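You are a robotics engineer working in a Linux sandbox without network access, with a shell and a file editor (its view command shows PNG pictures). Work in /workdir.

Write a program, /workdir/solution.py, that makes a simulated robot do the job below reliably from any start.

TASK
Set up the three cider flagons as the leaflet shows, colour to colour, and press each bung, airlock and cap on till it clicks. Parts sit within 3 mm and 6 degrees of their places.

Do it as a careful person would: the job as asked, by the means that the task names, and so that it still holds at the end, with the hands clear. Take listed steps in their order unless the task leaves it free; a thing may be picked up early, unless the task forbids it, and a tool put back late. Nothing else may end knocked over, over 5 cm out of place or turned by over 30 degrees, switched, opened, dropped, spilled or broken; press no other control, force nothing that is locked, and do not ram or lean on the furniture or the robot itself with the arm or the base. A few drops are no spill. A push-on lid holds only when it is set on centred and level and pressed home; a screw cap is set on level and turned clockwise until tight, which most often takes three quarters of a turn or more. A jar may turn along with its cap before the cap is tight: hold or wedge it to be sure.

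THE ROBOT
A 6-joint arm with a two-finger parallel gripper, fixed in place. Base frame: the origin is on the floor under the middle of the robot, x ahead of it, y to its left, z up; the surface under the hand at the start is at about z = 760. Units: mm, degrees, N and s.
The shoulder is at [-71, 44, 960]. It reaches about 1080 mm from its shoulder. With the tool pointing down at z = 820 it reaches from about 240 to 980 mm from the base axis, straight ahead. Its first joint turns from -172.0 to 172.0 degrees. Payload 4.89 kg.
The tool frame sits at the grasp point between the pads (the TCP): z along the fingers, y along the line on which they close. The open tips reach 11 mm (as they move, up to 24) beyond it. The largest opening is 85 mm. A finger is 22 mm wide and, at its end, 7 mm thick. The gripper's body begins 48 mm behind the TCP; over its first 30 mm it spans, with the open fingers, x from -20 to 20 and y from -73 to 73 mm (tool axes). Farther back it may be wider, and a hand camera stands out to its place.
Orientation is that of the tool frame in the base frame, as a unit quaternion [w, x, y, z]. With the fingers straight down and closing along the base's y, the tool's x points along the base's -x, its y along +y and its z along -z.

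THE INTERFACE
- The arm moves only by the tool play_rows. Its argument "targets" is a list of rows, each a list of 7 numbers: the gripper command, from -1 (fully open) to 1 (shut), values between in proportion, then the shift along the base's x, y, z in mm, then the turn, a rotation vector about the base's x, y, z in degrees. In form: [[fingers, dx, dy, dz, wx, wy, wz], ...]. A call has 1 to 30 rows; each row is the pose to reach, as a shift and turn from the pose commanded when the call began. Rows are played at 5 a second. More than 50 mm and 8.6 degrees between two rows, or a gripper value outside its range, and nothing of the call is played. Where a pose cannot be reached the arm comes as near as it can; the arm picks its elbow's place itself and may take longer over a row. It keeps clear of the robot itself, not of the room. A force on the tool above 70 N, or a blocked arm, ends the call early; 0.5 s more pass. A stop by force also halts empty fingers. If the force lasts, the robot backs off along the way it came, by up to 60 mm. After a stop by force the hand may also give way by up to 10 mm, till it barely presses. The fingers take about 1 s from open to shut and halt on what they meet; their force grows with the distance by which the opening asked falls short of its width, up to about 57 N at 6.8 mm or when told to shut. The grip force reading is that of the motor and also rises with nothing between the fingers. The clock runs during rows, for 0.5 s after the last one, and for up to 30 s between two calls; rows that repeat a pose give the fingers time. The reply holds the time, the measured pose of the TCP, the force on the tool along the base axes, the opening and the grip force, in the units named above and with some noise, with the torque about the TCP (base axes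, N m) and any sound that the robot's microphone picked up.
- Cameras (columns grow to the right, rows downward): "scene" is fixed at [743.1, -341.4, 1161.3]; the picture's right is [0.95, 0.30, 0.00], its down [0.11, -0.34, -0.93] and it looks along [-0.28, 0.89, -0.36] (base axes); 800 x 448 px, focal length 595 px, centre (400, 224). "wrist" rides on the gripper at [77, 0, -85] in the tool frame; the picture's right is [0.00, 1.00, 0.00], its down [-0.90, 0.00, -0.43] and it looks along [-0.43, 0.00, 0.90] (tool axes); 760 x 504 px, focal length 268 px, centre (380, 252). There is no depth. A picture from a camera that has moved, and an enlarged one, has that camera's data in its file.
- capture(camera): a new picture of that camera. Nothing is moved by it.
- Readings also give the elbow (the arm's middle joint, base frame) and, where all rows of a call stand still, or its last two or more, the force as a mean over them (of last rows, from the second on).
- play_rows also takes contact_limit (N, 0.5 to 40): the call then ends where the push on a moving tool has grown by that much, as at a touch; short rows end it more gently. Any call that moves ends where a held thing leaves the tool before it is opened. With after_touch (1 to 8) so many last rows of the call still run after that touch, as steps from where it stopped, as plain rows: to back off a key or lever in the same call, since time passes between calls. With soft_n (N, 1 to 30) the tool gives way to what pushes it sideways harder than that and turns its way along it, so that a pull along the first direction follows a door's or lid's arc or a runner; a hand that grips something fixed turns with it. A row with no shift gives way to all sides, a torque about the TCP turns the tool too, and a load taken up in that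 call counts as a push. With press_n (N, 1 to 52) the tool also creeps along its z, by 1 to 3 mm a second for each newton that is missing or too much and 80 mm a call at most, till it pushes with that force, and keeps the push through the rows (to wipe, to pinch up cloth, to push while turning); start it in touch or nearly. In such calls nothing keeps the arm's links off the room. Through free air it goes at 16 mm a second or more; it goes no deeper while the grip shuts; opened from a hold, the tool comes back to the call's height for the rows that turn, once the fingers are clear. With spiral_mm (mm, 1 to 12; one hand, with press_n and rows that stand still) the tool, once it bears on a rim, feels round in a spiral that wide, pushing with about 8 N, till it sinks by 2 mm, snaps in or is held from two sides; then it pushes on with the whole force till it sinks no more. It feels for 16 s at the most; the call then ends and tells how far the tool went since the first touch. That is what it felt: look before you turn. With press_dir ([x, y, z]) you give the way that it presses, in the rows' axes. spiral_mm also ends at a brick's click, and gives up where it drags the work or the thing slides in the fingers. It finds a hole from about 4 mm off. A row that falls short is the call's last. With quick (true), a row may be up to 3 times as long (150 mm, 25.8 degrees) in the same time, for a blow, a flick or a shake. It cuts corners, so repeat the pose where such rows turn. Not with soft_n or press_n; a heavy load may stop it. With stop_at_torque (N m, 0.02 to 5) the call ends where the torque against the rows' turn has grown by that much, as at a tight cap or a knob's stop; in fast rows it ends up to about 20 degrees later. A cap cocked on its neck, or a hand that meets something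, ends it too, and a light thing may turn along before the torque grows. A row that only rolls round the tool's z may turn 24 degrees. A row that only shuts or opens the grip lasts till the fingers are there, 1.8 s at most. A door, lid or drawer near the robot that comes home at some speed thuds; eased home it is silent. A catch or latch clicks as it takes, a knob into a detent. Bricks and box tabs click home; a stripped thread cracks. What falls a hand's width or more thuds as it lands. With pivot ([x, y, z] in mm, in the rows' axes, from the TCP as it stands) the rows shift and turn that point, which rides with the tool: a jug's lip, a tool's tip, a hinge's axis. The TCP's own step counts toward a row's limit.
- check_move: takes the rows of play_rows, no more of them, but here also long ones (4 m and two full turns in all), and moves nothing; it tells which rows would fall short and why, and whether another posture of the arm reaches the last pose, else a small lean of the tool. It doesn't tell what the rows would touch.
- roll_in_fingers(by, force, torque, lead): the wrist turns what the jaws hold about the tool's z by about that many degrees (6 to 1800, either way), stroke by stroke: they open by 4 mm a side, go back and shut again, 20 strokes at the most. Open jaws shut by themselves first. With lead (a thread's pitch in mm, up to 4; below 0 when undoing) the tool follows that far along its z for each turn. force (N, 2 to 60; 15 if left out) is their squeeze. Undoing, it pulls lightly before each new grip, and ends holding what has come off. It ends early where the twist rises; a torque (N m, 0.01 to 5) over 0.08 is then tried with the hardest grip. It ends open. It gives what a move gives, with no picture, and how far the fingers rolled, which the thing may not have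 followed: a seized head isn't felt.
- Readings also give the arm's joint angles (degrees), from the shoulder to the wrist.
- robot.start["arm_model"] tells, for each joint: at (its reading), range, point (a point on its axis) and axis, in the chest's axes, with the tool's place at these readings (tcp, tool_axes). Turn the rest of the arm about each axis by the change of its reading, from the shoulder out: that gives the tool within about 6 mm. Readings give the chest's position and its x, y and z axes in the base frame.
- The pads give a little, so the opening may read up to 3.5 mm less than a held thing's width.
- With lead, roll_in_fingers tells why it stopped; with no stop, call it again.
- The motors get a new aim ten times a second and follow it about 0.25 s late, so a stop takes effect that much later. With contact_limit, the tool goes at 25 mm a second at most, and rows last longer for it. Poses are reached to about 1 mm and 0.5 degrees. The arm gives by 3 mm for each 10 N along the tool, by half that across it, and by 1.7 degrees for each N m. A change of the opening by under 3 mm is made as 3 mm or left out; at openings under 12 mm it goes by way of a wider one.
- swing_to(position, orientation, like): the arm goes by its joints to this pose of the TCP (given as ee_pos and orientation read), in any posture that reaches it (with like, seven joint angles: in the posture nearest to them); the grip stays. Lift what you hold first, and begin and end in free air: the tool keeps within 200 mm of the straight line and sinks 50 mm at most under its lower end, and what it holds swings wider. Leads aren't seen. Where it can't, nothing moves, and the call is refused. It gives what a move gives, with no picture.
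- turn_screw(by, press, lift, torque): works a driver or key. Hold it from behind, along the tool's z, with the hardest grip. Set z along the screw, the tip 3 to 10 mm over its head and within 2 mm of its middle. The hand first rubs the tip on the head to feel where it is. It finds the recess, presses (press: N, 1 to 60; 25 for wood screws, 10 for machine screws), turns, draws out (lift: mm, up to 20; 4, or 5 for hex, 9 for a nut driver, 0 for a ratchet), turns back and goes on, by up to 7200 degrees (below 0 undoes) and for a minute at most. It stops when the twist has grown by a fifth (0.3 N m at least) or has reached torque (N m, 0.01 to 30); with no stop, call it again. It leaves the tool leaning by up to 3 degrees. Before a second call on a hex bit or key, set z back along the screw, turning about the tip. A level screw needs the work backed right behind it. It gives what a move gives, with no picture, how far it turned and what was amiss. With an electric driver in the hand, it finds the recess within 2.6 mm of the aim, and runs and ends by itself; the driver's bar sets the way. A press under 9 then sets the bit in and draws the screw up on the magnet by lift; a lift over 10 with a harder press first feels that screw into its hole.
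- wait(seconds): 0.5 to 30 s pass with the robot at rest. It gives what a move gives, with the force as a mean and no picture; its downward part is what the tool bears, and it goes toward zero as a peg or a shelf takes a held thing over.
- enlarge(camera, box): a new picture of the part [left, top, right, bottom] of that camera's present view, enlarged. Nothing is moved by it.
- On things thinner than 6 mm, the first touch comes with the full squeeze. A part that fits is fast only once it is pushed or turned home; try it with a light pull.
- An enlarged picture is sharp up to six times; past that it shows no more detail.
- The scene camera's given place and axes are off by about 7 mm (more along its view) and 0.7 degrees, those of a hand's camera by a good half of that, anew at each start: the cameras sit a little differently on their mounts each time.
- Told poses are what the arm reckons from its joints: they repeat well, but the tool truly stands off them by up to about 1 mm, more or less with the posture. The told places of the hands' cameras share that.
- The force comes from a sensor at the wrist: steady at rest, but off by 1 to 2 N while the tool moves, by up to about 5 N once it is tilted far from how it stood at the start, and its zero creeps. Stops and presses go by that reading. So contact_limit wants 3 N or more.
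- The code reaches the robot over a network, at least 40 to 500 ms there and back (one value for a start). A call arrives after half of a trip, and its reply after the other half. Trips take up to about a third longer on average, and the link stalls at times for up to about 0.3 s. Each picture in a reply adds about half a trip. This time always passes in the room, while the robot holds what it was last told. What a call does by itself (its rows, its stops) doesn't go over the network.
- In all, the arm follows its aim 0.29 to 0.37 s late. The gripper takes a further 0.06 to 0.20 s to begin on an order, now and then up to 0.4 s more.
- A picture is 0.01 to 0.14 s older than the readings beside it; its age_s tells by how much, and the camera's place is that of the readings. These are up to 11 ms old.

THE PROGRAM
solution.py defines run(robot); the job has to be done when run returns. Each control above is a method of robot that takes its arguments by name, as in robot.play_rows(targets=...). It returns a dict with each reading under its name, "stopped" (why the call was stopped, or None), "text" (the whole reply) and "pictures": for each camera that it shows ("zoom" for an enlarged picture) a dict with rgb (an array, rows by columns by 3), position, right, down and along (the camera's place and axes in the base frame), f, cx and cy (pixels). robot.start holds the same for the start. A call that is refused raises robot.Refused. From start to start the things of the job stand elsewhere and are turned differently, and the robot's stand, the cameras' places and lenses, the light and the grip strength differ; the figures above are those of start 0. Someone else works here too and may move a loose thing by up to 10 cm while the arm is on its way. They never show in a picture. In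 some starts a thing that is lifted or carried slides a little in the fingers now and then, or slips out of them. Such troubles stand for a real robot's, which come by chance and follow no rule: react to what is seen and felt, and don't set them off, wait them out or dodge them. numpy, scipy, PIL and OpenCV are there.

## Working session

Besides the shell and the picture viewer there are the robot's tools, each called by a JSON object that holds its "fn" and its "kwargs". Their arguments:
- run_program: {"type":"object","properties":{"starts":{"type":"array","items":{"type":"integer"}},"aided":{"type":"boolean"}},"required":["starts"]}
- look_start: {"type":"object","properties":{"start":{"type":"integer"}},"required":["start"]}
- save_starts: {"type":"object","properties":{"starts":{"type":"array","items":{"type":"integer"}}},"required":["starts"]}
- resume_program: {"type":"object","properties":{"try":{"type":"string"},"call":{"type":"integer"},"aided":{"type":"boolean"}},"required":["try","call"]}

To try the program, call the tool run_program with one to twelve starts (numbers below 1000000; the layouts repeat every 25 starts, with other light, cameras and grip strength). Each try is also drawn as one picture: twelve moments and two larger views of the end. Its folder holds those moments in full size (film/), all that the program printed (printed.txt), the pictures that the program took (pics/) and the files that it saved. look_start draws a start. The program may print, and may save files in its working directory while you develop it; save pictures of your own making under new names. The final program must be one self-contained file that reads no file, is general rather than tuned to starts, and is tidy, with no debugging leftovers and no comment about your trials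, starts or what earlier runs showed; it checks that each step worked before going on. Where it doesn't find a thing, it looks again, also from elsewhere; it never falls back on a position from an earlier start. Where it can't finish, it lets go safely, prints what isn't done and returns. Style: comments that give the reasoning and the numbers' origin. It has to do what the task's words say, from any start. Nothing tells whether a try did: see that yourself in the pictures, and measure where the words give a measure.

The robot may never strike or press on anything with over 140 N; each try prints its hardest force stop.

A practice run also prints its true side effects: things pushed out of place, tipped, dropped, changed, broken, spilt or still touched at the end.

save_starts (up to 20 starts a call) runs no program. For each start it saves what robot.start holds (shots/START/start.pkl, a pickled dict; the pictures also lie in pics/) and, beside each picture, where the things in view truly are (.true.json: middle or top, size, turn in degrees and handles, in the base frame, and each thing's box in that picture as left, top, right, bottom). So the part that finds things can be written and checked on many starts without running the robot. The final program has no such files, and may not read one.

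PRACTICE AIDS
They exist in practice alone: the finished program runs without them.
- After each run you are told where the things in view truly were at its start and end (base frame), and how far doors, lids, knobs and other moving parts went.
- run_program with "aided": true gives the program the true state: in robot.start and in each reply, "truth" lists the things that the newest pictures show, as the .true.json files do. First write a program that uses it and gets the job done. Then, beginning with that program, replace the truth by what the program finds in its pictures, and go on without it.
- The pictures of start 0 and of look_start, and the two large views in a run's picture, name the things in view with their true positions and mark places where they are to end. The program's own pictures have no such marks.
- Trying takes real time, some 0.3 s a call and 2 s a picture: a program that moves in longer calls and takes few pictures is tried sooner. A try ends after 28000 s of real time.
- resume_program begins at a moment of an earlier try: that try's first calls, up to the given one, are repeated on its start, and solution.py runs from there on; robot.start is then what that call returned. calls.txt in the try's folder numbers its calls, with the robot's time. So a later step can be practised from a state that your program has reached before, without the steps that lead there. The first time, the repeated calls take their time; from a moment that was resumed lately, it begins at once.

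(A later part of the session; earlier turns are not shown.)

```bash
cd /workdir && cat src/f_bench.py && cat src/z_debug.py
```

```text
# ------------------------------------------------------------------------------------------
# Keeping track of the table
# ------------------------------------------------------------------------------------------

# In the tool's axes: the middle of the part of the hand's picture that the fingers leave free.
SIGHT = unit([-0.16, 0.0, 1.0])
# The tilt and height up to which a part seen from near by is taken to stand flat: three times
# what such a fit errs by, which is the more the shorter the part is.
SURELY_STANDING = {"flagon": (5, 4), "bung": (10, 4), "airlock": (0, 0), "cap": (8, 3)}


def from_about(wish):
    """A dislike for views from other sides than that heading."""
    return lambda side: abs(wrap(side - wish)) / 10


class Bench:
    """What is known of the things on the table, and the looks that keep it up to date."""

    def __init__(self, robot):
        self.robot, self.arm, self.camera = robot, Arm(robot), Camera()
        self.kinematics = self.arm.kinematics
        self.lens = View(robot.start["pictures"]["wrist"], self.camera)
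        self.eye = compose(inverse(self.arm.pose), self.lens.told)
        self.table = None
        self.fixed = []              # tray, its labels, leaflet and stand
        self.stacks = {}             # colour: the flagon in its well with all that is home on it
        self.home = set()            # (colour, kind) of the parts in the stacks
        self.loose = {}              # (colour, kind): each other part that has been found
        self.held = None             # the part in the fingers, with its pose in the tool's axes

    def things(self, *without):
        return [thing for thing in (*self.fixed, *self.stacks.values(), *self.loose.values())
                if thing not in without]

    def missing(self):
        return [key for key in product(COLOURS, KINDS) if key not in self.home and key not in self.loose]

    def go(self, *goals):
        """Goes to the first of the poses to which there is a clear way, and returns its number."""
        relief, gap = self.table.relief(self.things()), round(max(self.arm.opening, self.arm.gap))
        for number, goal in enumerate(goals):
            poses = route(self.kinematics, relief, self.arm.aim, goal, gap, self.held)
            if poses:
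                self.move(poses, step=25.0 if self.held else 45.0, rest=2)
                return number
        raise Trouble("the arm finds no clear way")

    def move(self, poses, **options):
        stop = self.arm.follow(poses, **options)
        if stop:
            raise Trouble(stop)

    def look(self, about=None):
        """A picture from the hand. About a thing it is enlarged, with 25 mm of its surroundings."""
        if about is None:
            picture = self.arm.listen(self.robot.capture(camera="wrist"))["pictures"]["wrist"]
        else:
            lens = self.lens
            lens.told = compose(self.arm.pose, self.eye)
            pixels, depth = lens.project(about.world(np.vstack([piece.points for piece in about.pieces])))
            span = np.ptp(pixels, axis=0) + 2 * 25 * lens.f / depth.mean()
            half = lens.size / 2 * np.clip(np.max(span / lens.size), 0.2, 1.0)
            middle = np.clip((pixels.min(axis=0) + pixels.max(axis=0)) / 2, half, lens.size - half)
            box = np.concatenate([middle - half, middle + half]).astype(int).tolist()
            picture = self.arm.listen(self.robot.enlarge(camera="wrist", box=box))["pictures"]["zoom"]
        view = View(picture, self.camera)
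        view.hand = Thing("hand", None, compose(view.told, inverse(self.eye)),
                          hand_shape(round(min(self.arm.gap, FULL_GAP))))
        return view

    def face(self, target, slope, distance, dislike, subject=None):
        """Takes the camera to look at a point from about that slope (off the vertical) and distance,
        from the side that is least disliked and not hidden. Returns that side's heading."""
        relief, others = self.table.relief(self.things()), self.table.relief(self.things(subject))
        wishes = []
        for side, (steeper, farther) in product(range(0, 360, 15), np.ndindex(4, 3)):
            off = np.radians(slope * (1 - 0.3 * steeper))
            way = np.sin(off) * heading(side) + np.cos(off) * UP
            hidden = subject and others.depth(target + np.outer(np.arange(20, 200, 6), way), 5).max() > 0
            wishes.append((dislike(side) + slope / 12 * steeper + 1.5 * farther + 8.0 * bool(hidden),
                           side, way, distance * (1 + 0.3 * farther)))
        gap, found = round(self.arm.opening), []
        for handicap, side, way, far in sorted(wishes, key=lambda wish: wish[0]):
            if len(found) > 3 and handicap > found[3][0]:
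                break
            turns = [shortest_turn(tool_down(yaw) @ SIGHT, -way) @ tool_down(yaw) for yaw in range(0, 360, 30)]
            poses = [(target + far * way - axes @ self.eye[0], axes) for axes in turns]
            for effort, pose in sorted(zip(map(self.effort, poses), poses), key=lambda pair: pair[0]):
                # 20 mm more room below than a grasp asks for.
                stops = [(shifted(pose, -20 * UP), gap), (pose, gap)]
                if effort < np.inf and (cost := tightness(self.kinematics, relief, stops, 0.0)) < np.inf:
                    found = sorted([*found, (handicap + effort + cost, side, pose)], key=lambda f: f[0])
                    break
        return found[self.go(*(pose for _, _, pose in found[:6]))][1]

    def effort(self, pose):
        """The quarter turns that the busiest joint makes on the way to a pose; inf if out of reach."""
        now, then = self.kinematics.joints(self.arm.aim, slack=np.inf), self.kinematics.joints(pose)
        return np.inf if then is None else 0.0 if now is None else np.abs(then - now).max() / 90

    def ring(self, middle, sides, slope, distance):
        """Views of a point from several sides, as far as these can be reached."""
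        views = []
        for side in sides:
            self.face(middle, slope, distance, from_about(side))
            views.append(self.look())
        return views

    def find_furniture(self):
        """Finds the tray, the leaflet and the stand, and the parts that show at a first survey."""
        scene = View(self.robot.start["pictures"]["scene"], Camera())
        scene.camera.learn_mat([scene.rgb])
        # Nothing is known yet of what stands about the hand, so it first goes straight up.
        point, axes = self.arm.aim
        self.move([(np.array([*point[:2], max(point[2], TABLE_GUESS + 375)]), axes)], rest=2)
        for place in places_to_search(scene):
            self.table = Table(Thing("tray", None, (np.array([*place[:2], TABLE_GUESS]), np.eye(3))))
            try:
                views = self.ring(place, [heading_of(self.kinematics.base - place)], 15, 480)
                self.camera.learn_mat([views[0].rgb])
            except Trouble:
                continue
            self.fixed = find_tray(views, place) or []
            if self.fixed:
                break
        else:
            raise Trouble("the tray is not to be seen")
        tray = self.fixed[0]
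        self.table = Table(tray)
        views += self.ring(self.middle, self.front + np.arange(0, 360, 60), 30, 520)
        self.camera.learn_mat([view.rgb for view in views])
        fit(self.fixed, views, reaches=(15, 12, 8, 5, 3, 2, 2), calibrate=True)
        leaflet = find_leaflet(views, tray)
        more = [thing for thing in (leaflet, find_stand(views, tray, [leaflet] * bool(leaflet))) if thing]
        fit(more, views, self.fixed, reaches=(15, 10, 6, 4, 3))
        self.fixed += more
        self.find_missing(views)
        self.table.learn_clutter(views, self.things())
        # Near views with the hand leaning every way tell the camera's mount from the table's level.
        views += self.ring(tray.middle, self.front + np.array([-100, -35, 35, 100]), 45, 300)
        fit(self.things(), views, reaches=(4, 3, 2, 1.5), calibrate=True)
        self.find_missing(views)

    @property
    def front(self):
        """The heading of the tray's side with the colour labels."""
        return heading_of(-self.table.tray.pose[1][:, 1])

    @property
    def middle(self):
        """The middle of the working space, which the leaflet bounds at the back."""
        return self.table.tray.world([0, -60, 0])

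    def find_missing(self, views):
        self.table.learn_mat(views)
        for kinds, colour in product((KINDS[:1], KINDS[1:]), COLOURS):
            wanted = [kind for kind in kinds if (colour, kind) in self.missing()]
            found = find_parts(colour, wanted, views, self.table, self.things()) if wanted else {}
            for kind, part in found.items():
                self.loose[colour, kind] = part
                if kind == "flagon":
                    read_label(part, views, self.things(part))

    def forget_moved(self, views):
        """Forgets the parts whose places are in plain view and empty. Returns them."""
        shifts = np.array(list(product((-3, 0, 3), (-3, 0, 3), (0,))), float)
        gone = []
        for key, part in self.loose.items():
            others = self.things(part)
            shown = sum(len(entry[1]) for view in views for entry in outline(view, part, others)
                        if entry[0] == part.colour)
            if shown >= 20 and support(part, views, others, shifts).max() < 0.2:
                gone.append(key)
        return [self.loose.pop(key) for key in gone]

    def search(self, attempt):
        """Surveys the table again: first as a whole, then its quarters from nearer by."""
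        if attempt % 2 == 0:
            views = self.ring(self.middle, self.front + 20 * attempt + np.arange(30, 390, 60), 30, 520)
        else:
            views = []
            for side in self.front + 20 * attempt + np.arange(25, 385, 90):
                views += self.ring(self.middle + 230 * heading(side), side + np.array([90, 180, 270]), 30, 380)
        self.forget_moved(views)
        self.find_missing(views)
        self.table.learn_clutter(views, self.things())

    def close_views(self, thing, target, slope, dislike):
        """Goes to two near views at right angles. Returns their whole and their enlarged pictures."""
        whole, enlarged = [], []
        for _ in range(2):
            first = self.face(target, slope, 190 + thing.size, dislike, thing)
            whole.append(self.look())
            enlarged.append(self.look(thing))

            def dislike(side, first=first):
                return 6 * abs(heading(side) @ heading(first))
        return whole, enlarged

    def inspect(self, key):
        """Looks closely at a loose part, and returns it with its exact pose."""
        colour, kind = key
        for _ in range(3):
            part = self.loose[key]
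            was, others = part.middle, self.things(part)
            # On a flagon, which has its own colour, a part shows only from the side.
            slope = 55 if was[2] > self.table.level + 120 else 30
            whole, views = self.close_views(part, was, slope, lambda side: 0.0)
            part.freedom = LOOSE
            if refit(part, views, others, 8) < 0.65:   # moved, or mistaken from afar
                other = find_parts(colour, [kind], whole + views, self.table, others).get(kind)
                if other:
                    other.freedom = LOOSE
                    refit(other, whole + views, others, 5)
                    self.loose[key] = part = max(part, other, key=lambda p: support(p, whole + views, others))
            if support(part, whole + views, others)[0] < 0.3 or self.is_inside_stack(part):
                del self.loose[key]
                raise Trouble(f"the {part} is no longer where it was seen")
            gone = self.forget_moved(whole)
            if gone:
                raise Trouble(f"the {gone[0]} is no longer where it was seen")
            if np.linalg.norm(part.middle - was) < 15:                 # so it was in the enlargements
                settle(part, self.table.relief(self.fixed, clutter=False), *SURELY_STANDING[kind])
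                near = [other for other in self.loose.values() if other is not part
                        and np.linalg.norm(other.middle - was) < part.size + other.size + 50]
                fit([part, *near], views + whole, self.things(part, *near), reaches=(2.5, 2, 1.5))
                if kind == "flagon":
                    self.find_label(part, views)
                return part
        raise Trouble(f"the {part} does not keep still")

    def is_inside_stack(self, part):
        """A flagon's neck can pass for a part of its colour, but lower than a part can get."""
        if part.colour not in self.stacks:
            return False
        x, y, z = self.stacks[part.colour].local(part.middle)
        return np.hypot(x, y) < 30 and z + WELL_FLOOR < SEATED[part.kind] + LENGTH[part.kind] / 2 - 5

    def find_label(self, flagon, views):
        """Goes round a flagon till its label has been seen."""
        for _ in range(4):
            self.face(flagon.world(45 * UP), 50, 260, from_about(heading_of(flagon.pose[1][:, 0])), flagon)
            views = views + [self.look(flagon)]
            if read_label(flagon, views, self.things(flagon)) > 0.4:
                return

    def inspect_stack(self, colour):
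        """Places a stack and its label exactly. Its top shows against the room only from the side."""
        stack = self.stacks[colour]
        top, others = stack.world(UP * (2 * stack.local_middle[2] - 25)), self.things(stack)
        _, views = self.close_views(stack, top, 55, from_about(self.front + 45))
        stack.freedom = np.array([2.0, 2.0, 0.0, 0.0, 0.0, 0.0])
        fit([stack], views, others, reaches=(4, 2.5, 1.5))
        if support(stack, views, others)[0] < 0.3:
            del self.stacks[colour]
            self.home -= {(colour, kind) for kind in KINDS}
            raise Trouble(f"the {stack} is not in its well")
        if read_label(stack, views, others) < 0.9:
            self.find_label(stack, views)
        return stack

    def look_at_held(self):
        """Measures how the part sits in the fingers, where it may have slid or swivelled."""
        if not self.arm.grips:
            raise Trouble(f"the {self.held} has slipped out of the fingers")
        view = self.look(self.held.at(compose(self.arm.pose, self.held.pose)))
        part = self.held.at(compose(view.hand.pose, self.held.pose))
        self.held.pose = compose(inverse(view.hand.pose), fit_in_fingers(part, view, self.arm.gap, self.things()))


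# ---- development only
import pickle, time, traceback, os
np.set_printoptions(precision=1, suppress=True, linewidth=200, legacy='1.25')
LOG = []; TRUTH = {'now': [], 'clock': 0}; CALL = [0]; JOB = []
SAY = open('say.txt', 'w'); TRACE = open('trace.txt', 'w')
class Spy:
    def __init__(s, r): s._r = r; s.start = r.start; s.Refused = r.Refused
    def __getattr__(s, n):
        f = getattr(s._r, n)
        def g(**kw):
            out = f(**kw); CALL[0] += 1
            if out.get('pictures') and 'truth' in out: TRUTH['now'] = out['truth']
            TRUTH['clock'] = out.get('clock') or TRUTH['clock']
            extra = [l for l in out['text'].splitlines() if l.startswith('heard')]
            if n == 'play_rows':
                r = np.array(kw['targets'][-1]); aim = JOB[0].arm.aim[0] + r[1:4]
                print(CALL[0], 't%.1f' % TRUTH['clock'], 'n%d' % len(kw['targets']), 'd', r[1:4], 'at', np.array(out['ee_pos']), 'miss', out['ee_pos'] - aim, 'F', np.array(out.get('mean force') or out['force']),
                      'T', out['wrist_torque'], 'gap %.1f/%.0f' % (out['finger_gap'], out['gripper_force']), kw.get('contact_limit', ''), (out['stopped'] or '')[:60], *extra, file=TRACE, flush=True)
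                if extra or out['stopped'] and 'as much as was asked' not in out['stopped']:
                    say('   !', extra, (out['stopped'] or '')[:150], 'F', out['force'])
            return out
        return g
def say(*a): print('%d t%.0f' % (CALL[0], TRUTH['clock']), *a, flush=True, file=SAY)
_print = print
def print(*a, **k):
    _print(*a, **k) if 'file' in k else (_print(CALL[0], *a), say('>>>', *a))
def err(thing):
    nm = {'flagon': 'stoneware flagon', 'cap': 'dust cap', 'stand': 'airlock stand'}.get(thing.kind, thing.kind)
    if thing.kind == 'flagon': thing = Thing('flagon', thing.colour, thing.pose)
    ts = [t for t in TRUTH['now'] if t['name'] == nm]
    if not ts: return 'tilt %.0f' % angle_between(thing.axis, UP)
    t = min(ts, key=lambda t: np.linalg.norm(t['centre'] - thing.middle))
    s = 'err %s tilt %.0f/%d' % (thing.middle - t['centre'], angle_between(thing.axis, UP), t['tilt'])
    if thing.kind == 'flagon': s += ' label %.0f' % wrap(heading_of(thing.pose[1][:, 0]) - t['yaw'] + 90)
    return s
def dump(t): return None if t is None else (t.kind, t.colour, t.pose, len(t.pieces), t.freedom)
def hook(name, after=None, before=None):
    f = getattr(Job, name)
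    def g(self, *a, **k):
        if before: before(self, *a)
        r = f(self, *a, **k)
        if after: after(self, r, *a)
        return r
    setattr(Job, name, g)
def logview(j, v, about=None):
    LOG.append(dict(call=CALL[0], zoom=about is not None, told=v.told, f=v.f, centre=v.centre, hand=v.hand.pose, gap=j.arm.gap, mount=j.camera.mount.copy(), mat=j.camera.mat,
                    about=dump(about), things=[dump(t) for t in j.things()], held=dump(j.held), truth=TRUTH['now']))
hook('look', logview)
hook('work', before=JOB.append)
hook('find_furniture', lambda j, r: say('survey: level %.1f' % j.table.level, 'mount', j.camera.mount.round(2).tolist(), 'missing', j.missing(), 'cpu %.0f' % time.process_time()))
hook('search', lambda j, r, a: say('search', a, 'missing', j.missing()))
MATCH = [0]
hook('inspect', lambda j, r, k: say('inspect', r, 'at', j.table.tray.local(r.middle), err(r), 'm%.2f' % MATCH[0], 'free' if r.freedom is LOOSE else ''))
hook('inspect_stack', lambda j, r, c: say('  stack', c, '%.2f' % r, err(j.stacks[c]), j.table.tray.local(j.stacks[c].pose[0])))
hook('park', before=lambda j, k: say('PARK', k))
hook('take', before=lambda j, p, t: say('  take cost %.1f lean %.0f/%.0f open %d/%d' % (t.cost, angle_between(t.take[1][:, 2], -UP), angle_between(t.leave[1][:, 2], -UP), t.take_opening, t.leave_opening)))
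def b_held(j): j._h = j.held.at(j.held.pose)
hook('look_at_held', lambda j, v: say('  held gap %.1f/%.0fN' % (j.arm.gap, j.arm.reading['gripper_force']), 'm%.2f' % MATCH[0], 'moved', j.held.middle - j._h.middle, rotvec(j.held.pose[1] @ j._h.pose[1].T), err(j.held.at(compose(j.arm.pose, j.held.pose)))), b_held)
def stack_err(j):
    s = j.stacks.get(j.held.colour)
    return 'stack %s %s' % (j.table.tray.local(s.pose[0])[:2], err(s)[:20]) if s else ''
hook('lower', lambda j, r, tool, *a: say('  lowered to %.1f' % r, 'xy', (j.arm.pose[0] - tool[0])[:2], 'F', j.arm.force, stack_err(j)))
hook('touch', lambda j, r, tool, *a: say('  touched at %.1f' % r, 'xy', (j.arm.pose[0] - tool[0])[:2], 'F', j.arm.force))
hook('press', lambda j, r, k: say('  pressed', k, 'clicked' if j.arm.clicked else 'SILENT'))
_refit, _read = refit, read_label
def refit(*a, **k):
    MATCH[0] = _refit(*a, **k); return MATCH[0]
def read_label(*a):
    r = _read(*a); say('  label %.2f' % r, a[0].colour, err(a[0])); return r
_run = run
def run(robot):
    try: _run(Spy(robot))
    except Exception: print(traceback.format_exc())
    pickle.dump(LOG, open('log.pkl', 'wb')); print('end t %.0f cpu %.0f' % (TRUTH['clock'], time.process_time()))
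```

```bash
cd /workdir && cat src/g_job.py
```

```text
# ------------------------------------------------------------------------------------------
# The job
# ------------------------------------------------------------------------------------------

# By how much the opening asked falls short of the width. 4 to 5 mm give about 25 N, which holds
# thin plastic without harm; rubber gives way and needs 12 mm for that. The full flagon gets all.
SQUEEZE = {"flagon": 12.0, "bung": 12.0, "airlock": 5.0, "cap": 4.5}
# The push with which a part is set in, less than makes it slide in that grip, and how deep it
# then is at the least if it has found its way in.
SET_IN = {"flagon": (5.0, 9.0), "bung": (10.0, 5.0), "airlock": (6.0, 12.0), "cap": (8.0, 4.0)}
# Where to feel for the way in, one try after the other: the chamfers catch about 1.5 mm.
FEELERS = [np.zeros(3)] * 2 + [1.8 * heading(a) for a in (0, 180, 90, 270)]
# Shut fingertips press on the middle; for the airlock's open cup they part, to bear on its rim.
PRESS_GAP = {"bung": 0, "airlock": 22, "cap": 0}
HARDEST_PRESS = 55.0         # push fits take up to 45 N; the robot stops by itself at 70
TRIES = 7


class Job(Bench):
    def __init__(self, robot):
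        super().__init__(robot)
        self.tries, self.searches, self.parked = Counter(), Counter(), Counter()
        self.handy = {}              # (colour, kind): where a part was when it was found easy to fit
        self.way_back = None         # where the held part came from

    # -- choosing the next step

    def work(self):
        self.find_furniture()
        while True:
            # A set goes no further than its first part that has been given up.
            wanted = [key for colour in COLOURS for key in takewhile(
                lambda key: self.tries[key] < TRIES,
                [(colour, kind) for kind in KINDS if (colour, kind) not in self.home])]
            if not wanted:
                return
            wanted.sort(key=lambda key: (KINDS.index(key[1]), self.tries[key] // 3))
            due = wanted[0]
            # A part that is not due yet may come to light as the table empties, or be in the way.
            lost = [key for key in wanted if key not in self.loose
                    and (key == due or self.searches[key] < 2 + self.tries[due])]
            try:
                if lost:
                    self.tries[due] += due in lost
                    self.searches.update(lost)
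                    self.search(max(self.searches[key] for key in lost) - 1)
                    self.searches = Counter({key: self.searches[key] for key in self.missing()})
                elif awkward := [key for key in wanted if key in self.loose and self.is_awkward(key)]:
                    key = min(awkward, key=lambda key: self.parked[key])
                    self.parked[key] += 1
                    self.park(key)
                else:
                    self.tries[due] += 1
                    self.set_up(due)
            except Trouble as trouble:
                print(f"Trying again: {trouble}")
                self.recover()

    def seat(self, colour, kind):
        """The pose of a part that is home."""
        tray = self.table.tray
        label = next(thing for thing in self.fixed if thing.colour == colour)
        well = tray.world([WELL_PITCH * round(tray.local(label.middle)[0] / WELL_PITCH), 0, 0])
        x, y, _ = self.stacks[colour].pose[0] if colour in self.stacks else well
        return np.array([x, y, self.table.level + SEATED[kind]]), turn(UP * self.front)

    def is_on_seat(self, part):
        off = part.pose[0] - self.seat(part.colour, part.kind)[0]
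        return (np.hypot(*off[:2]) < 3 and angle_between(part.axis, UP) < 8
                and -4 < off[2] < MOUTH[part.kind] - SEATED[part.kind] - 1)

    def relief_at_turn_of(self, part):
        """The room as it will be when the part's turn has come, at its fullest."""
        rank = KINDS.index(part.kind)
        stacks = [Thing("flagon", colour, self.seat(colour, "flagon"), stack_shape(count))
                  for colour in COLOURS if (count := rank + (colour != part.colour))]
        later = [other for other in self.loose.values()
                 if other is not part and KINDS.index(other.kind) >= rank]
        return self.table.relief(self.fixed + stacks + later)

    def plan_seating(self, part, relief, limit=30.0):
        def before_leaflet(tool):                      # its drawings have the parts' own colours
            return 0.7 * max(0.0, tool[1][:, 0] @ heading(self.front))
        return plan_transfer(self.kinematics, part, self.seat(part.colour, part.kind), relief, limit,
                             (None, before_leaflet))

    def is_awkward(self, key):
        """Whether a small part lies in a flagon's way, or will be hard to fit from where it lies."""
        part = self.loose[key]
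        if (part.kind == "flagon" or self.parked[key] >= 5 or self.is_on_seat(part)
                or np.linalg.norm(self.handy.get(key, np.inf) - part.middle) < 5):
            return False
        points = part.world(np.vstack([piece.points for piece in part.pieces]))
        wells = [self.seat(colour, "flagon")[0] for colour in COLOURS if colour not in self.stacks]
        if any(np.hypot(*(points - well)[:, :2].T).min() < WELL_RADIUS + 7 for well in wells):
            return True
        # A grasp that costs under 11 has 2 mm or more to spare all round.
        if not self.plan_seating(part, self.relief_at_turn_of(part), 30.0 if self.parked[key] else 11.0):
            return True
        self.handy[key] = part.middle
        return False

    # -- laying parts aside

    def free_spots(self, part):
        """Spots on the mat with room for the hand, the roomiest first."""
        plan, level = self.table.coarse, self.table.level
        stacks = [Thing("flagon", colour, self.seat(colour, "flagon"), stack_shape(4)) for colour in COLOURS]
        heights = self.table.relief(self.things(part) + stacks).grown[0][::plan.cell, ::plan.cell] - level
        low, tall = (plan.cell * ndimage.distance_transform_edt(heights < h) for h in (3, 60))
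        points = plan.points(level)
        reach = np.hypot(*(points - self.kinematics.base)[..., :2].T).T
        worth = (np.minimum(low, 80) + 0.4 * np.minimum(tall, 170)
                 - 0.05 * np.linalg.norm(points - self.middle, axis=2)
                 - 0.3 * np.maximum(np.abs(reach - 600) - 180, 0))
        worth[low < part.size + 12] = -np.inf
        while worth.max() > -np.inf:
            spot = points[np.unravel_index(np.argmax(worth), worth.shape)]
            worth[np.linalg.norm(points - spot, axis=2) < 70] = -np.inf
            yield spot

    def plan_parking(self, part):
        """A pose on the mat from which the part is easy to fit, and the transfer to it, or None."""
        # Airlocks only rest safely on their side, and a part on its head takes two quarter turns.
        lying = part.kind == "airlock" or angle_between(part.axis, UP) > 125
        axes = [heading(a) for a in range(0, 360, 45)] if lying else [UP]
        relief, later = self.table.relief(self.things(part)), self.relief_at_turn_of(part)
        best, least = None, 45.0
        for spot in islice(self.free_spots(part), 4):
            for axis in axes:
                point = spot + (RADIUS[part.kind] * UP - LENGTH[part.kind] / 2 * axis) * lying
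                goal = point, axes_about(axis)
                onward = self.plan_seating(part.at(goal), later, min(least, 16.0))
                there = onward and plan_transfer(self.kinematics, part, goal, relief,
                                                 min(least - onward.cost - 0.5, 30.0))
                if there:
                    best, least = (goal, there), there.cost + onward.cost
            if best:
                break
        return best

    def park(self, key):
        """Lays a part on a free spot; where the fingers have no room for that, its nearest neighbour."""
        part = self.inspect(key)
        plan = self.plan_parking(part)
        if not plan:
            near = {other: np.linalg.norm(self.loose[other].middle - part.middle) - self.loose[other].size
                    for other in self.loose if other != key}
            for other in sorted((other for other in near if near[other] < 100), key=near.get):
                if self.plan_parking(self.loose[other]):
                    part = self.inspect(other)
                    plan = self.plan_parking(part)
                    break
        if not plan:
            raise Trouble(f"there is no room to take hold of the {part}")
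        goal, transfer = plan
        self.take(part, transfer)
        self.lay_down(goal, transfer.leave, transfer.leave_opening)

    # -- handling

    def take(self, part, transfer):
        arm, kind = self.arm, part.kind
        arm.open_to(transfer.take_opening)
        self.go(backed_off(transfer.take, BACK_OFF))
        # A last look, for the part may have been moved while the arm was on its way.
        view, others = self.look(part), self.things(part)
        seen = part.at(part.pose)
        seen.freedom = np.minimum(part.freedom, [2.0, 2.0, 0.5, 1.0, 1.0, 2.0])
        refit(seen, [view], others, 4)
        if support(seen, [view], others)[0] < 0.3 or np.linalg.norm(seen.middle - part.middle) > 3:
            raise Trouble(f"the {part} is no longer where it was seen")
        tool = compose(seen.pose, compose(inverse(part.pose), transfer.take))
        self.move([backed_off(tool, BACK_OFF)], rest=1)
        miss = backed_off(tool, BACK_OFF)[0] - arm.pose[0]
        stop = arm.follow([shifted(tool, miss)], step=4.0, contact_limit=5.0)
        if stop and np.linalg.norm(arm.pose[0] - tool[0]) > 2.5:
            arm.follow([backed_off(arm.aim, BACK_OFF)])
            raise Trouble(f"the fingers met something on their way to the {part}")
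        arm.open_to(transfer.width - SQUEEZE[kind])
        if not self.grips() or arm.gap > transfer.width + 3:
            gap = arm.gap
            arm.open_to(transfer.take_opening)
            arm.follow([backed_off(arm.aim, BACK_OFF)])
            raise Trouble(f"the fingers shut to {gap:.0f} mm on the {part}")
        # The flat pads bring the part's axis, or its middle if taken end to end, midway between them.
        point, axes = compose(inverse(arm.pose), seen.pose)
        if abs(axes[1, 2]) < 0.5:
            squared = shortest_turn(axes[:, 2], unit(axes[:, 2] * [1, 0, 1])) @ axes
            pinch = UP * np.mean(GRIPPED[kind][:2])
            point, axes = (point + axes @ pinch) * [1, 0, 1] - squared @ pinch, squared
        self.held = self.loose.pop((part.colour, kind)).at((point, axes))
        self.way_back = seen.pose, tool, transfer.take_opening
        if seen.pose[0][2] > self.table.level + 100:   # it sat askew on a flagon, and can't go back there
            lowest = seen.world(np.vstack([piece.points for piece in seen.pieces]))[:, 2].min()
            move = next(self.free_spots(seen)) - [*seen.middle[:2], lowest]
            self.way_back = shifted(seen.pose, move), tool, transfer.take_opening
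        self.move([shifted(arm.aim, 12 * UP)], step=4.0)
        self.move([shifted(arm.aim, (HOVER - 12) * UP)], step=15.0, rest=2)
        self.look_at_held()

    def grips(self):
        return self.arm.gap > self.arm.opening + 1.2

    def look_at_held(self):
        """Measures how the part sits in the fingers, where it may have slid or swivelled."""
        if not self.grips():
            raise Trouble(f"the {self.held} has slipped out of the fingers")
        part = self.held.at(compose(self.arm.pose, self.held.pose))
        view = self.look(part)
        part.pose, part.freedom = compose(view.hand.pose, self.held.pose), IN_FINGERS
        refit(part, [view], self.things(), 6, axes=view.hand.pose[1])
        self.held.pose = compose(inverse(view.hand.pose), part.pose)

    def tool_for(self, goal, planned):
        """The tool's pose near the planned one that puts the held part's axis on the goal's."""
        axes = shortest_turn(planned[1] @ self.held.axis, goal[1][:, 2]) @ planned[1]
        return goal[0] - axes @ self.held.pose[0], axes

    def lower(self, tool, above, push):
        """Takes the tool to so far above a pose and lowers it till it bears with that push.
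        Returns how far above the pose it has come to rest."""
        over = shifted(tool, above * UP)
        self.move([shifted(tool, HOVER * UP), over], step=15.0, rest=2)
        self.arm.home_in(over)
        # The arm gives by 0.5 mm for each newton; 6 mm more allow for a part that has slid.
        self.arm.follow([shifted(self.arm.aim, -(above + 0.5 * push + 6) * UP)], step=2.0, contact_limit=push)
        if not self.grips():
            raise Trouble(f"the {self.held} has slipped out of the fingers")
        return self.arm.pose[0][2] - tool[0][2]

    def let_go(self, opening):
        part = self.held.at(compose(self.arm.pose, self.held.pose))
        self.arm.open_to(opening)
        self.held, self.loose[part.colour, part.kind] = None, part
        part.freedom = LOOSE
        self.move([backed_off(self.arm.aim, BACK_OFF)], step=10.0)

    def lay_down(self, goal, planned, opening):
        self.go(shifted(self.tool_for(goal, planned), HOVER * UP))
        self.look_at_held()
        self.lower(self.tool_for(goal, planned), 10.0, 4.0)
        self.let_go(opening)

    def recover(self):
        """Puts a part that is still held back where it was, and frees the hand."""
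        if self.held and self.grips():
            try:
                self.lay_down(*self.way_back)
            except Trouble:
                if self.held:
                    self.arm.follow([shifted(self.arm.aim, -400 * UP)], step=4.0, contact_limit=4.0)
                    self.let_go(self.arm.gap + 12)
        self.held = None

    # -- fitting

    def set_up(self, key):
        colour, kind = key
        part = self.inspect(key)
        if kind == "flagon":
            # The label has to face the front within 6 degrees; half of that is left for error.
            if self.is_on_seat(part) and abs(wrap(heading_of(part.pose[1][:, 0]) - self.front)) <= 3:
                self.stacks[colour] = self.loose.pop(key)
                self.home.add(key)
            else:
                self.set_in(part)
            return
        self.arm.clicked = False
        if not self.is_on_seat(part):
            self.set_in(part)
        self.press(key)

    def set_in(self, part):
        colour, kind = part.colour, part.kind
        transfer = self.plan_seating(part, self.table.relief(self.things(part)))
        if not transfer:
            self.handy.pop((colour, kind), None)
            raise Trouble(f"no grasp brings the {part} to its place")
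        self.take(part, transfer)
        push, sure = SET_IN[kind]
        depth = MOUTH[kind] - SEATED[kind]
        self.go(shifted(self.tool_for(self.seat(colour, kind), transfer.leave), HOVER * UP))
        for feeler in FEELERS:
            self.look_at_held()
            if colour in self.stacks:
                # Seen from the same spot as the held part, the arm's own error drops out.
                stack = self.stacks[colour]
                stack.freedom = np.array([1.0, 1.0, 0.0, 0.0, 0.0, 0.0])
                held = self.held.at(compose(self.arm.pose, self.held.pose))
                fit([stack], [self.look(stack)], [held, *self.things(stack)], reaches=(2, 1.5))
            tool = shifted(self.tool_for(self.seat(colour, kind), transfer.leave), feeler)
            if self.lower(tool, depth + 6, push) < depth - sure:
                return self.let_go(transfer.leave_opening)
            self.move([shifted(tool, HOVER * UP)], step=15.0, rest=2)
        raise Trouble(f"the {part} does not find its way in")

    def touch(self, tool, above):
        """Lowers the empty hand from so far above a pose. Returns how far above it it touched."""
        self.move([shifted(tool, above * UP)], step=8.0, rest=2)
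        self.arm.home_in(shifted(tool, above * UP))
        self.arm.follow([shifted(self.arm.aim, -(above + 7) * UP)], step=2.0, contact_limit=4.0)
        return self.arm.pose[0][2] - tool[0][2]

    def press(self, key):
        """Presses a part that sits on its seat straight down with the fingertips till it clicks.
        In the grip it would slide before that."""
        (colour, kind), arm = key, self.arm
        part, gap, play = self.loose[key], PRESS_GAP[kind], MOUTH[kind] - SEATED[kind]
        top = self.seat(colour, kind)[0] + UP * (LENGTH[kind] + tip_reach(gap))
        relief, now = self.table.relief(self.things()), self.kinematics.joints(arm.aim, slack=20)

        def cost(pose):
            joints = self.kinematics.joints(pose)
            return np.inf if joints is None else np.abs(joints - now).max() / 180 + tightness(
                self.kinematics, relief, [(shifted(pose, UP * (play + 10)), gap)])

        tool = min(((top, tool_down(yaw)) for yaw in range(0, 360, 15)), key=cost)
        self.move([shifted(arm.aim, UP * max(0.0, top[2] + play + 20 - arm.aim[0][2]))])
        arm.open_to(gap)
        self.go(shifted(tool, UP * (play + 10)))
        free, proud = arm.force[2], self.touch(tool, play + 10)
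        if -4 < proud < play + 4 and not arm.clicked:
            # Each step of 2.5 mm adds about 5 N.
            while not arm.clicked and arm.force[2] - free < HARDEST_PRESS and arm.pose[0][2] > top[2] - 8:
                if arm.follow([shifted(arm.aim, -2.5 * UP)], step=1.25, rest=1):
                    break
            if not arm.clicked:                        # the click may have come earlier, or gone unheard
                proud = self.touch(tool, play + 10)
        self.move([shifted(tool, UP * (play + 25))], step=8.0)
        if proud <= -4:
            del self.loose[key]
            raise Trouble(f"the {part} is not on its flagon")
        if not arm.clicked and proud > 2:
            raise Trouble(f"the {part} has not clicked; its top is {proud:.0f} mm above its place")
        del self.loose[key]
        self.home.add(key)
        self.stacks[colour] = Thing("flagon", colour, self.stacks[colour].pose,
                                    stack_shape(KINDS.index(kind) + 1))
        self.inspect_stack(colour)

    def withdraw(self):
        """Lifts the empty hand over the leaflet's height, clear of everything."""
        point, axes = self.arm.aim
        self.arm.follow([(np.array([*point[:2], max(point[2], TABLE_GUESS + 330)]), axes)], rest=2)


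def run(robot):
    job = Job(robot)
    try:
        job.work()
    except (Trouble, robot.Refused) as trouble:
        print(f"Stopped: {trouble}")
        job.recover()
    job.withdraw()
    undone = [f"{colour} {kind}" for kind in KINDS for colour in COLOURS if (colour, kind) not in job.home]
    print(f"Not in place: {', '.join(undone)}." if undone else "All three flagons are set up.")
```

```bash
cd /workdir && cat old/xh.py; tail -60 solution.py; ls runs | tail -30
```

```text
import numpy as np
np.set_printoptions(precision=1,suppress=True,linewidth=200)
class X:
    def __init__(s,robot,gap,z0,xy):
        s.r=robot; s.gap=gap; s.z0=z0; s.xy=xy; s.out=open('x.txt','w'); s.last=robot.start; s.aim=np.array(robot.start['ee_pos'],float); s.heard=[]
    def mv(s,d,n=1,rest=2,tag=None,**k):
        g=float(np.clip(1-2*s.gap/85,-1,1))
        rows=[[g,*(np.array(d,float)*(i+1)/n),0,0,0] for i in range(n)]; rows+=[rows[-1]]*rest
        r=s.last=s.r.play_rows(targets=rows,**k); s.aim=np.array(r['ee_pos']) if r['stopped'] else s.aim+d
        h=[l for l in r['text'].splitlines() if l.startswith('heard')]; s.heard+=h
        if tag or h: s.p(tag,'xy',np.array(r['ee_pos'][:2]),'h %.1f'%s.h,'F',np.array(r.get('mean force') or r['force']),'gap %.1f/%.0f'%(r['finger_gap'],r['gripper_force']),*h,(r['stopped'] or '')[:40])
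        return r
    def p(s,*a): print(*a,file=s.out,flush=True)
    @property
    def h(s): return s.last['ee_pos'][2]-s.z0
    @property
    def F(s): return (s.last.get('mean force') or s.last['force'])[2]
    def to(s,h,step=5,xy=None,**k):
        d=np.array([0,0,s.z0+h-s.aim[2]]);
        if xy is not None: d[:2]=np.array(xy)-s.aim[:2]
        return s.mv(d,min(26,int(np.linalg.norm(d)/step)+1),**k)
    def grip(s,gap,tag='grip'): s.gap=gap; s.mv([0,0,0],1,4,tag)
    def truth(s):
        t=s.r.capture(camera='wrist').get('truth',[])
        s.p('    ',[(x['name'][:5],x['centre'],x['tilt']) for x in t if x['name'] in('bung','stoneware flagon','airlock','dust cap') and np.hypot(x['centre'][0]-s.xy[0],x['centre'][1]-s.xy[1])<15])
    def press(s,htop,limit=50):
        s.heard=[]; s.to(htop+25); s.grip(0,None); s.to(htop+14,xy=s.xy); s.to(htop-6,2,contact_limit=4.,tag='touch')
        while s.F<limit and not s.heard: s.mv([0,0,-3],2,1,'press')
        s.to(htop+25); s.truth()
    def yaws(s):
        t=s.r.capture(camera='wrist').get('truth',[])
        y={q['name'][:4]:q for q in t if q['name'] in('bung','stoneware flagon') and np.hypot(q['centre'][0]-s.xy[0],q['centre'][1]-s.xy[1])<15}
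        if len(y)<2: return 'unseen'
        return 'flagon %.0f bung %.0f z %.0f/%.0f rel %.0f'%(y['ston']['yaw'],y['bung']['yaw'],y['ston']['centre'][2],y['bung']['centre'][2],(y['bung']['yaw']-y['ston']['yaw']+45)%90-45)
    def tw(s,angles,dz=0,tag='tw',**k):
        g=float(np.clip(1-2*s.gap/85,-1,1))
        s.last=s.r.play_rows(targets=[[g,0,0,dz,0,0,a] for a in angles],**k); s.aim[2]+=dz
        h=[l for l in s.last['text'].splitlines() if l.startswith('heard')]; s.heard+=h
        if tag: s.p(tag,angles[-1],'t %.1f'%s.last['clock'],'h %.1f F'%s.h,np.array(s.last['force']),s.last['wrist_torque'][2],h,s.last['stopped'] or '',s.yaws())
import numpy as np
np.set_printoptions(precision=1,suppress=True,linewidth=200)
class X:
    def __init__(s,robot,gap,z0,xy):
        s.r=robot; s.gap=gap; s.z0=z0; s.xy=xy; s.out=open('x.txt','w'); s.last=robot.start; s.aim=np.array(robot.start['ee_pos'],float); s.heard=[]
    def mv(s,d,n=1,rest=2,tag=None,**k):
        g=float(np.clip(1-2*s.gap/85,-1,1))
        rows=[[g,*(np.array(d,float)*(i+1)/n),0,0,0] for i in range(n)]; rows+=[rows[-1]]*rest
        r=s.last=s.r.play_rows(targets=rows,**k); s.aim=np.array(r['ee_pos']) if r['stopped'] else s.aim+d
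        h=[l for l in r['text'].splitlines() if l.startswith('heard')]; s.heard+=h
        if tag or h: s.p(tag,'xy',np.array(r['ee_pos'][:2]),'h %.1f'%s.h,'F',np.array(r.get('mean force') or r['force']),'gap %.1f/%.0f'%(r['finger_gap'],r['gripper_force']),*h,(r['stopped'] or '')[:40])
        return r
    def p(s,*a): print(*a,file=s.out,flush=True)
    @property
    def h(s): return s.last['ee_pos'][2]-s.z0
    @property
    def F(s): return (s.last.get('mean force') or s.last['force'])[2]
    def to(s,h,step=5,xy=None,**k):
        d=np.array([0,0,s.z0+h-s.aim[2]]);
        if xy is not None: d[:2]=np.array(xy)-s.aim[:2]
        return s.mv(d,min(26,int(np.linalg.norm(d)/step)+1),**k)
    def grip(s,gap,tag='grip'): s.gap=gap; s.mv([0,0,0],1,4,tag)
    def truth(s):
        t=s.r.capture(camera='wrist').get('truth',[])
        s.p('    ',[(x['name'][:5],x['centre'],x['tilt']) for x in t if x['name'] in('bung','stoneware flagon','airlock','dust cap') and np.hypot(x['centre'][0]-s.xy[0],x['centre'][1]-s.xy[1])<15])
    def press(s,htop,limit=50):
        s.heard=[]; s.to(htop+25); s.grip(0,None); s.to(htop+14,xy=s.xy); s.to(htop-6,2,contact_limit=4.,tag='touch')
        while s.F<limit and not s.heard: s.mv([0,0,-3],2,1,'press')
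        s.to(htop+25); s.truth()
    def yaws(s):
        t=s.r.capture(camera='wrist').get('truth',[])
        y={q['name'][:4]:q for q in t if q['name'] in('bung','stoneware flagon') and np.hypot(q['centre'][0]-s.xy[0],q['centre'][1]-s.xy[1])<15}
        if len(y)<2: return 'unseen'
        return 'flagon %.0f bung %.0f z %.0f/%.0f rel %.0f'%(y['ston']['yaw'],y['bung']['yaw'],y['ston']['centre'][2],y['bung']['centre'][2],(y['bung']['yaw']-y['ston']['yaw']+45)%90-45)
    def tw(s,angles,dz=0,tag='tw',**k):
        g=float(np.clip(1-2*s.gap/85,-1,1))
        s.last=s.r.play_rows(targets=[[g,0,0,dz,0,0,a] for a in angles],**k); s.aim[2]+=dz
        h=[l for l in s.last['text'].splitlines() if l.startswith('heard')]; s.heard+=h
        if tag: s.p(tag,angles[-1],'t %.1f'%s.last['clock'],'h %.1f F'%s.h,np.array(s.last['force']),s.last['wrist_torque'][2],h,s.last['stopped'] or '',s.yaws())
def run(robot):
    x=X(robot,19,905.9,(576.6,638.9))
    x.tw([-10,-20,-22,-22])
    x.to(19,xy=(577.1,638.7))
    for k in range(4):
        x.to(-4,step=2,contact_limit=5.,tag='down')
        if x.h<2.5: break
        x.tw([0,-6,0,6,0,0],-3)
    x.to(0.3); x.heard=[]
    x.grip(45); x.to(2); x.grip(24)
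    x.to(-8,tag='press')
    for i in range(3): x.tw([-2,-4,-6])
    x.tw([-2*(i+1) for i in range(30)],stop_at_torque=0.25)
    x.p(x.last['text'])
    x.to(-8,tag='press')
    x.tw([1.*(i+1) for i in range(30)],stop_at_torque=0.25)
    x.to(-8,tag='press')
    for i in range(15): x.tw([-2,-2])
    for i in range(5): x.tw([2,2])
    x.to(2); x.grip(45); x.p(x.yaws())
009_start14
009_start15
009_start16
009_start17
009_start18
009_start19
009_start20
009_start21
009_start22
009_start23
010_start24
010_start5
011_start3
012_start3
013_start3
014_start3
015_start0
015_start16
015_start3
015_start6
016_start3
017_start3
018_start3
019_start3
020_start3
021_start3
022_start3
023_start3
024_start3
025_start3
```

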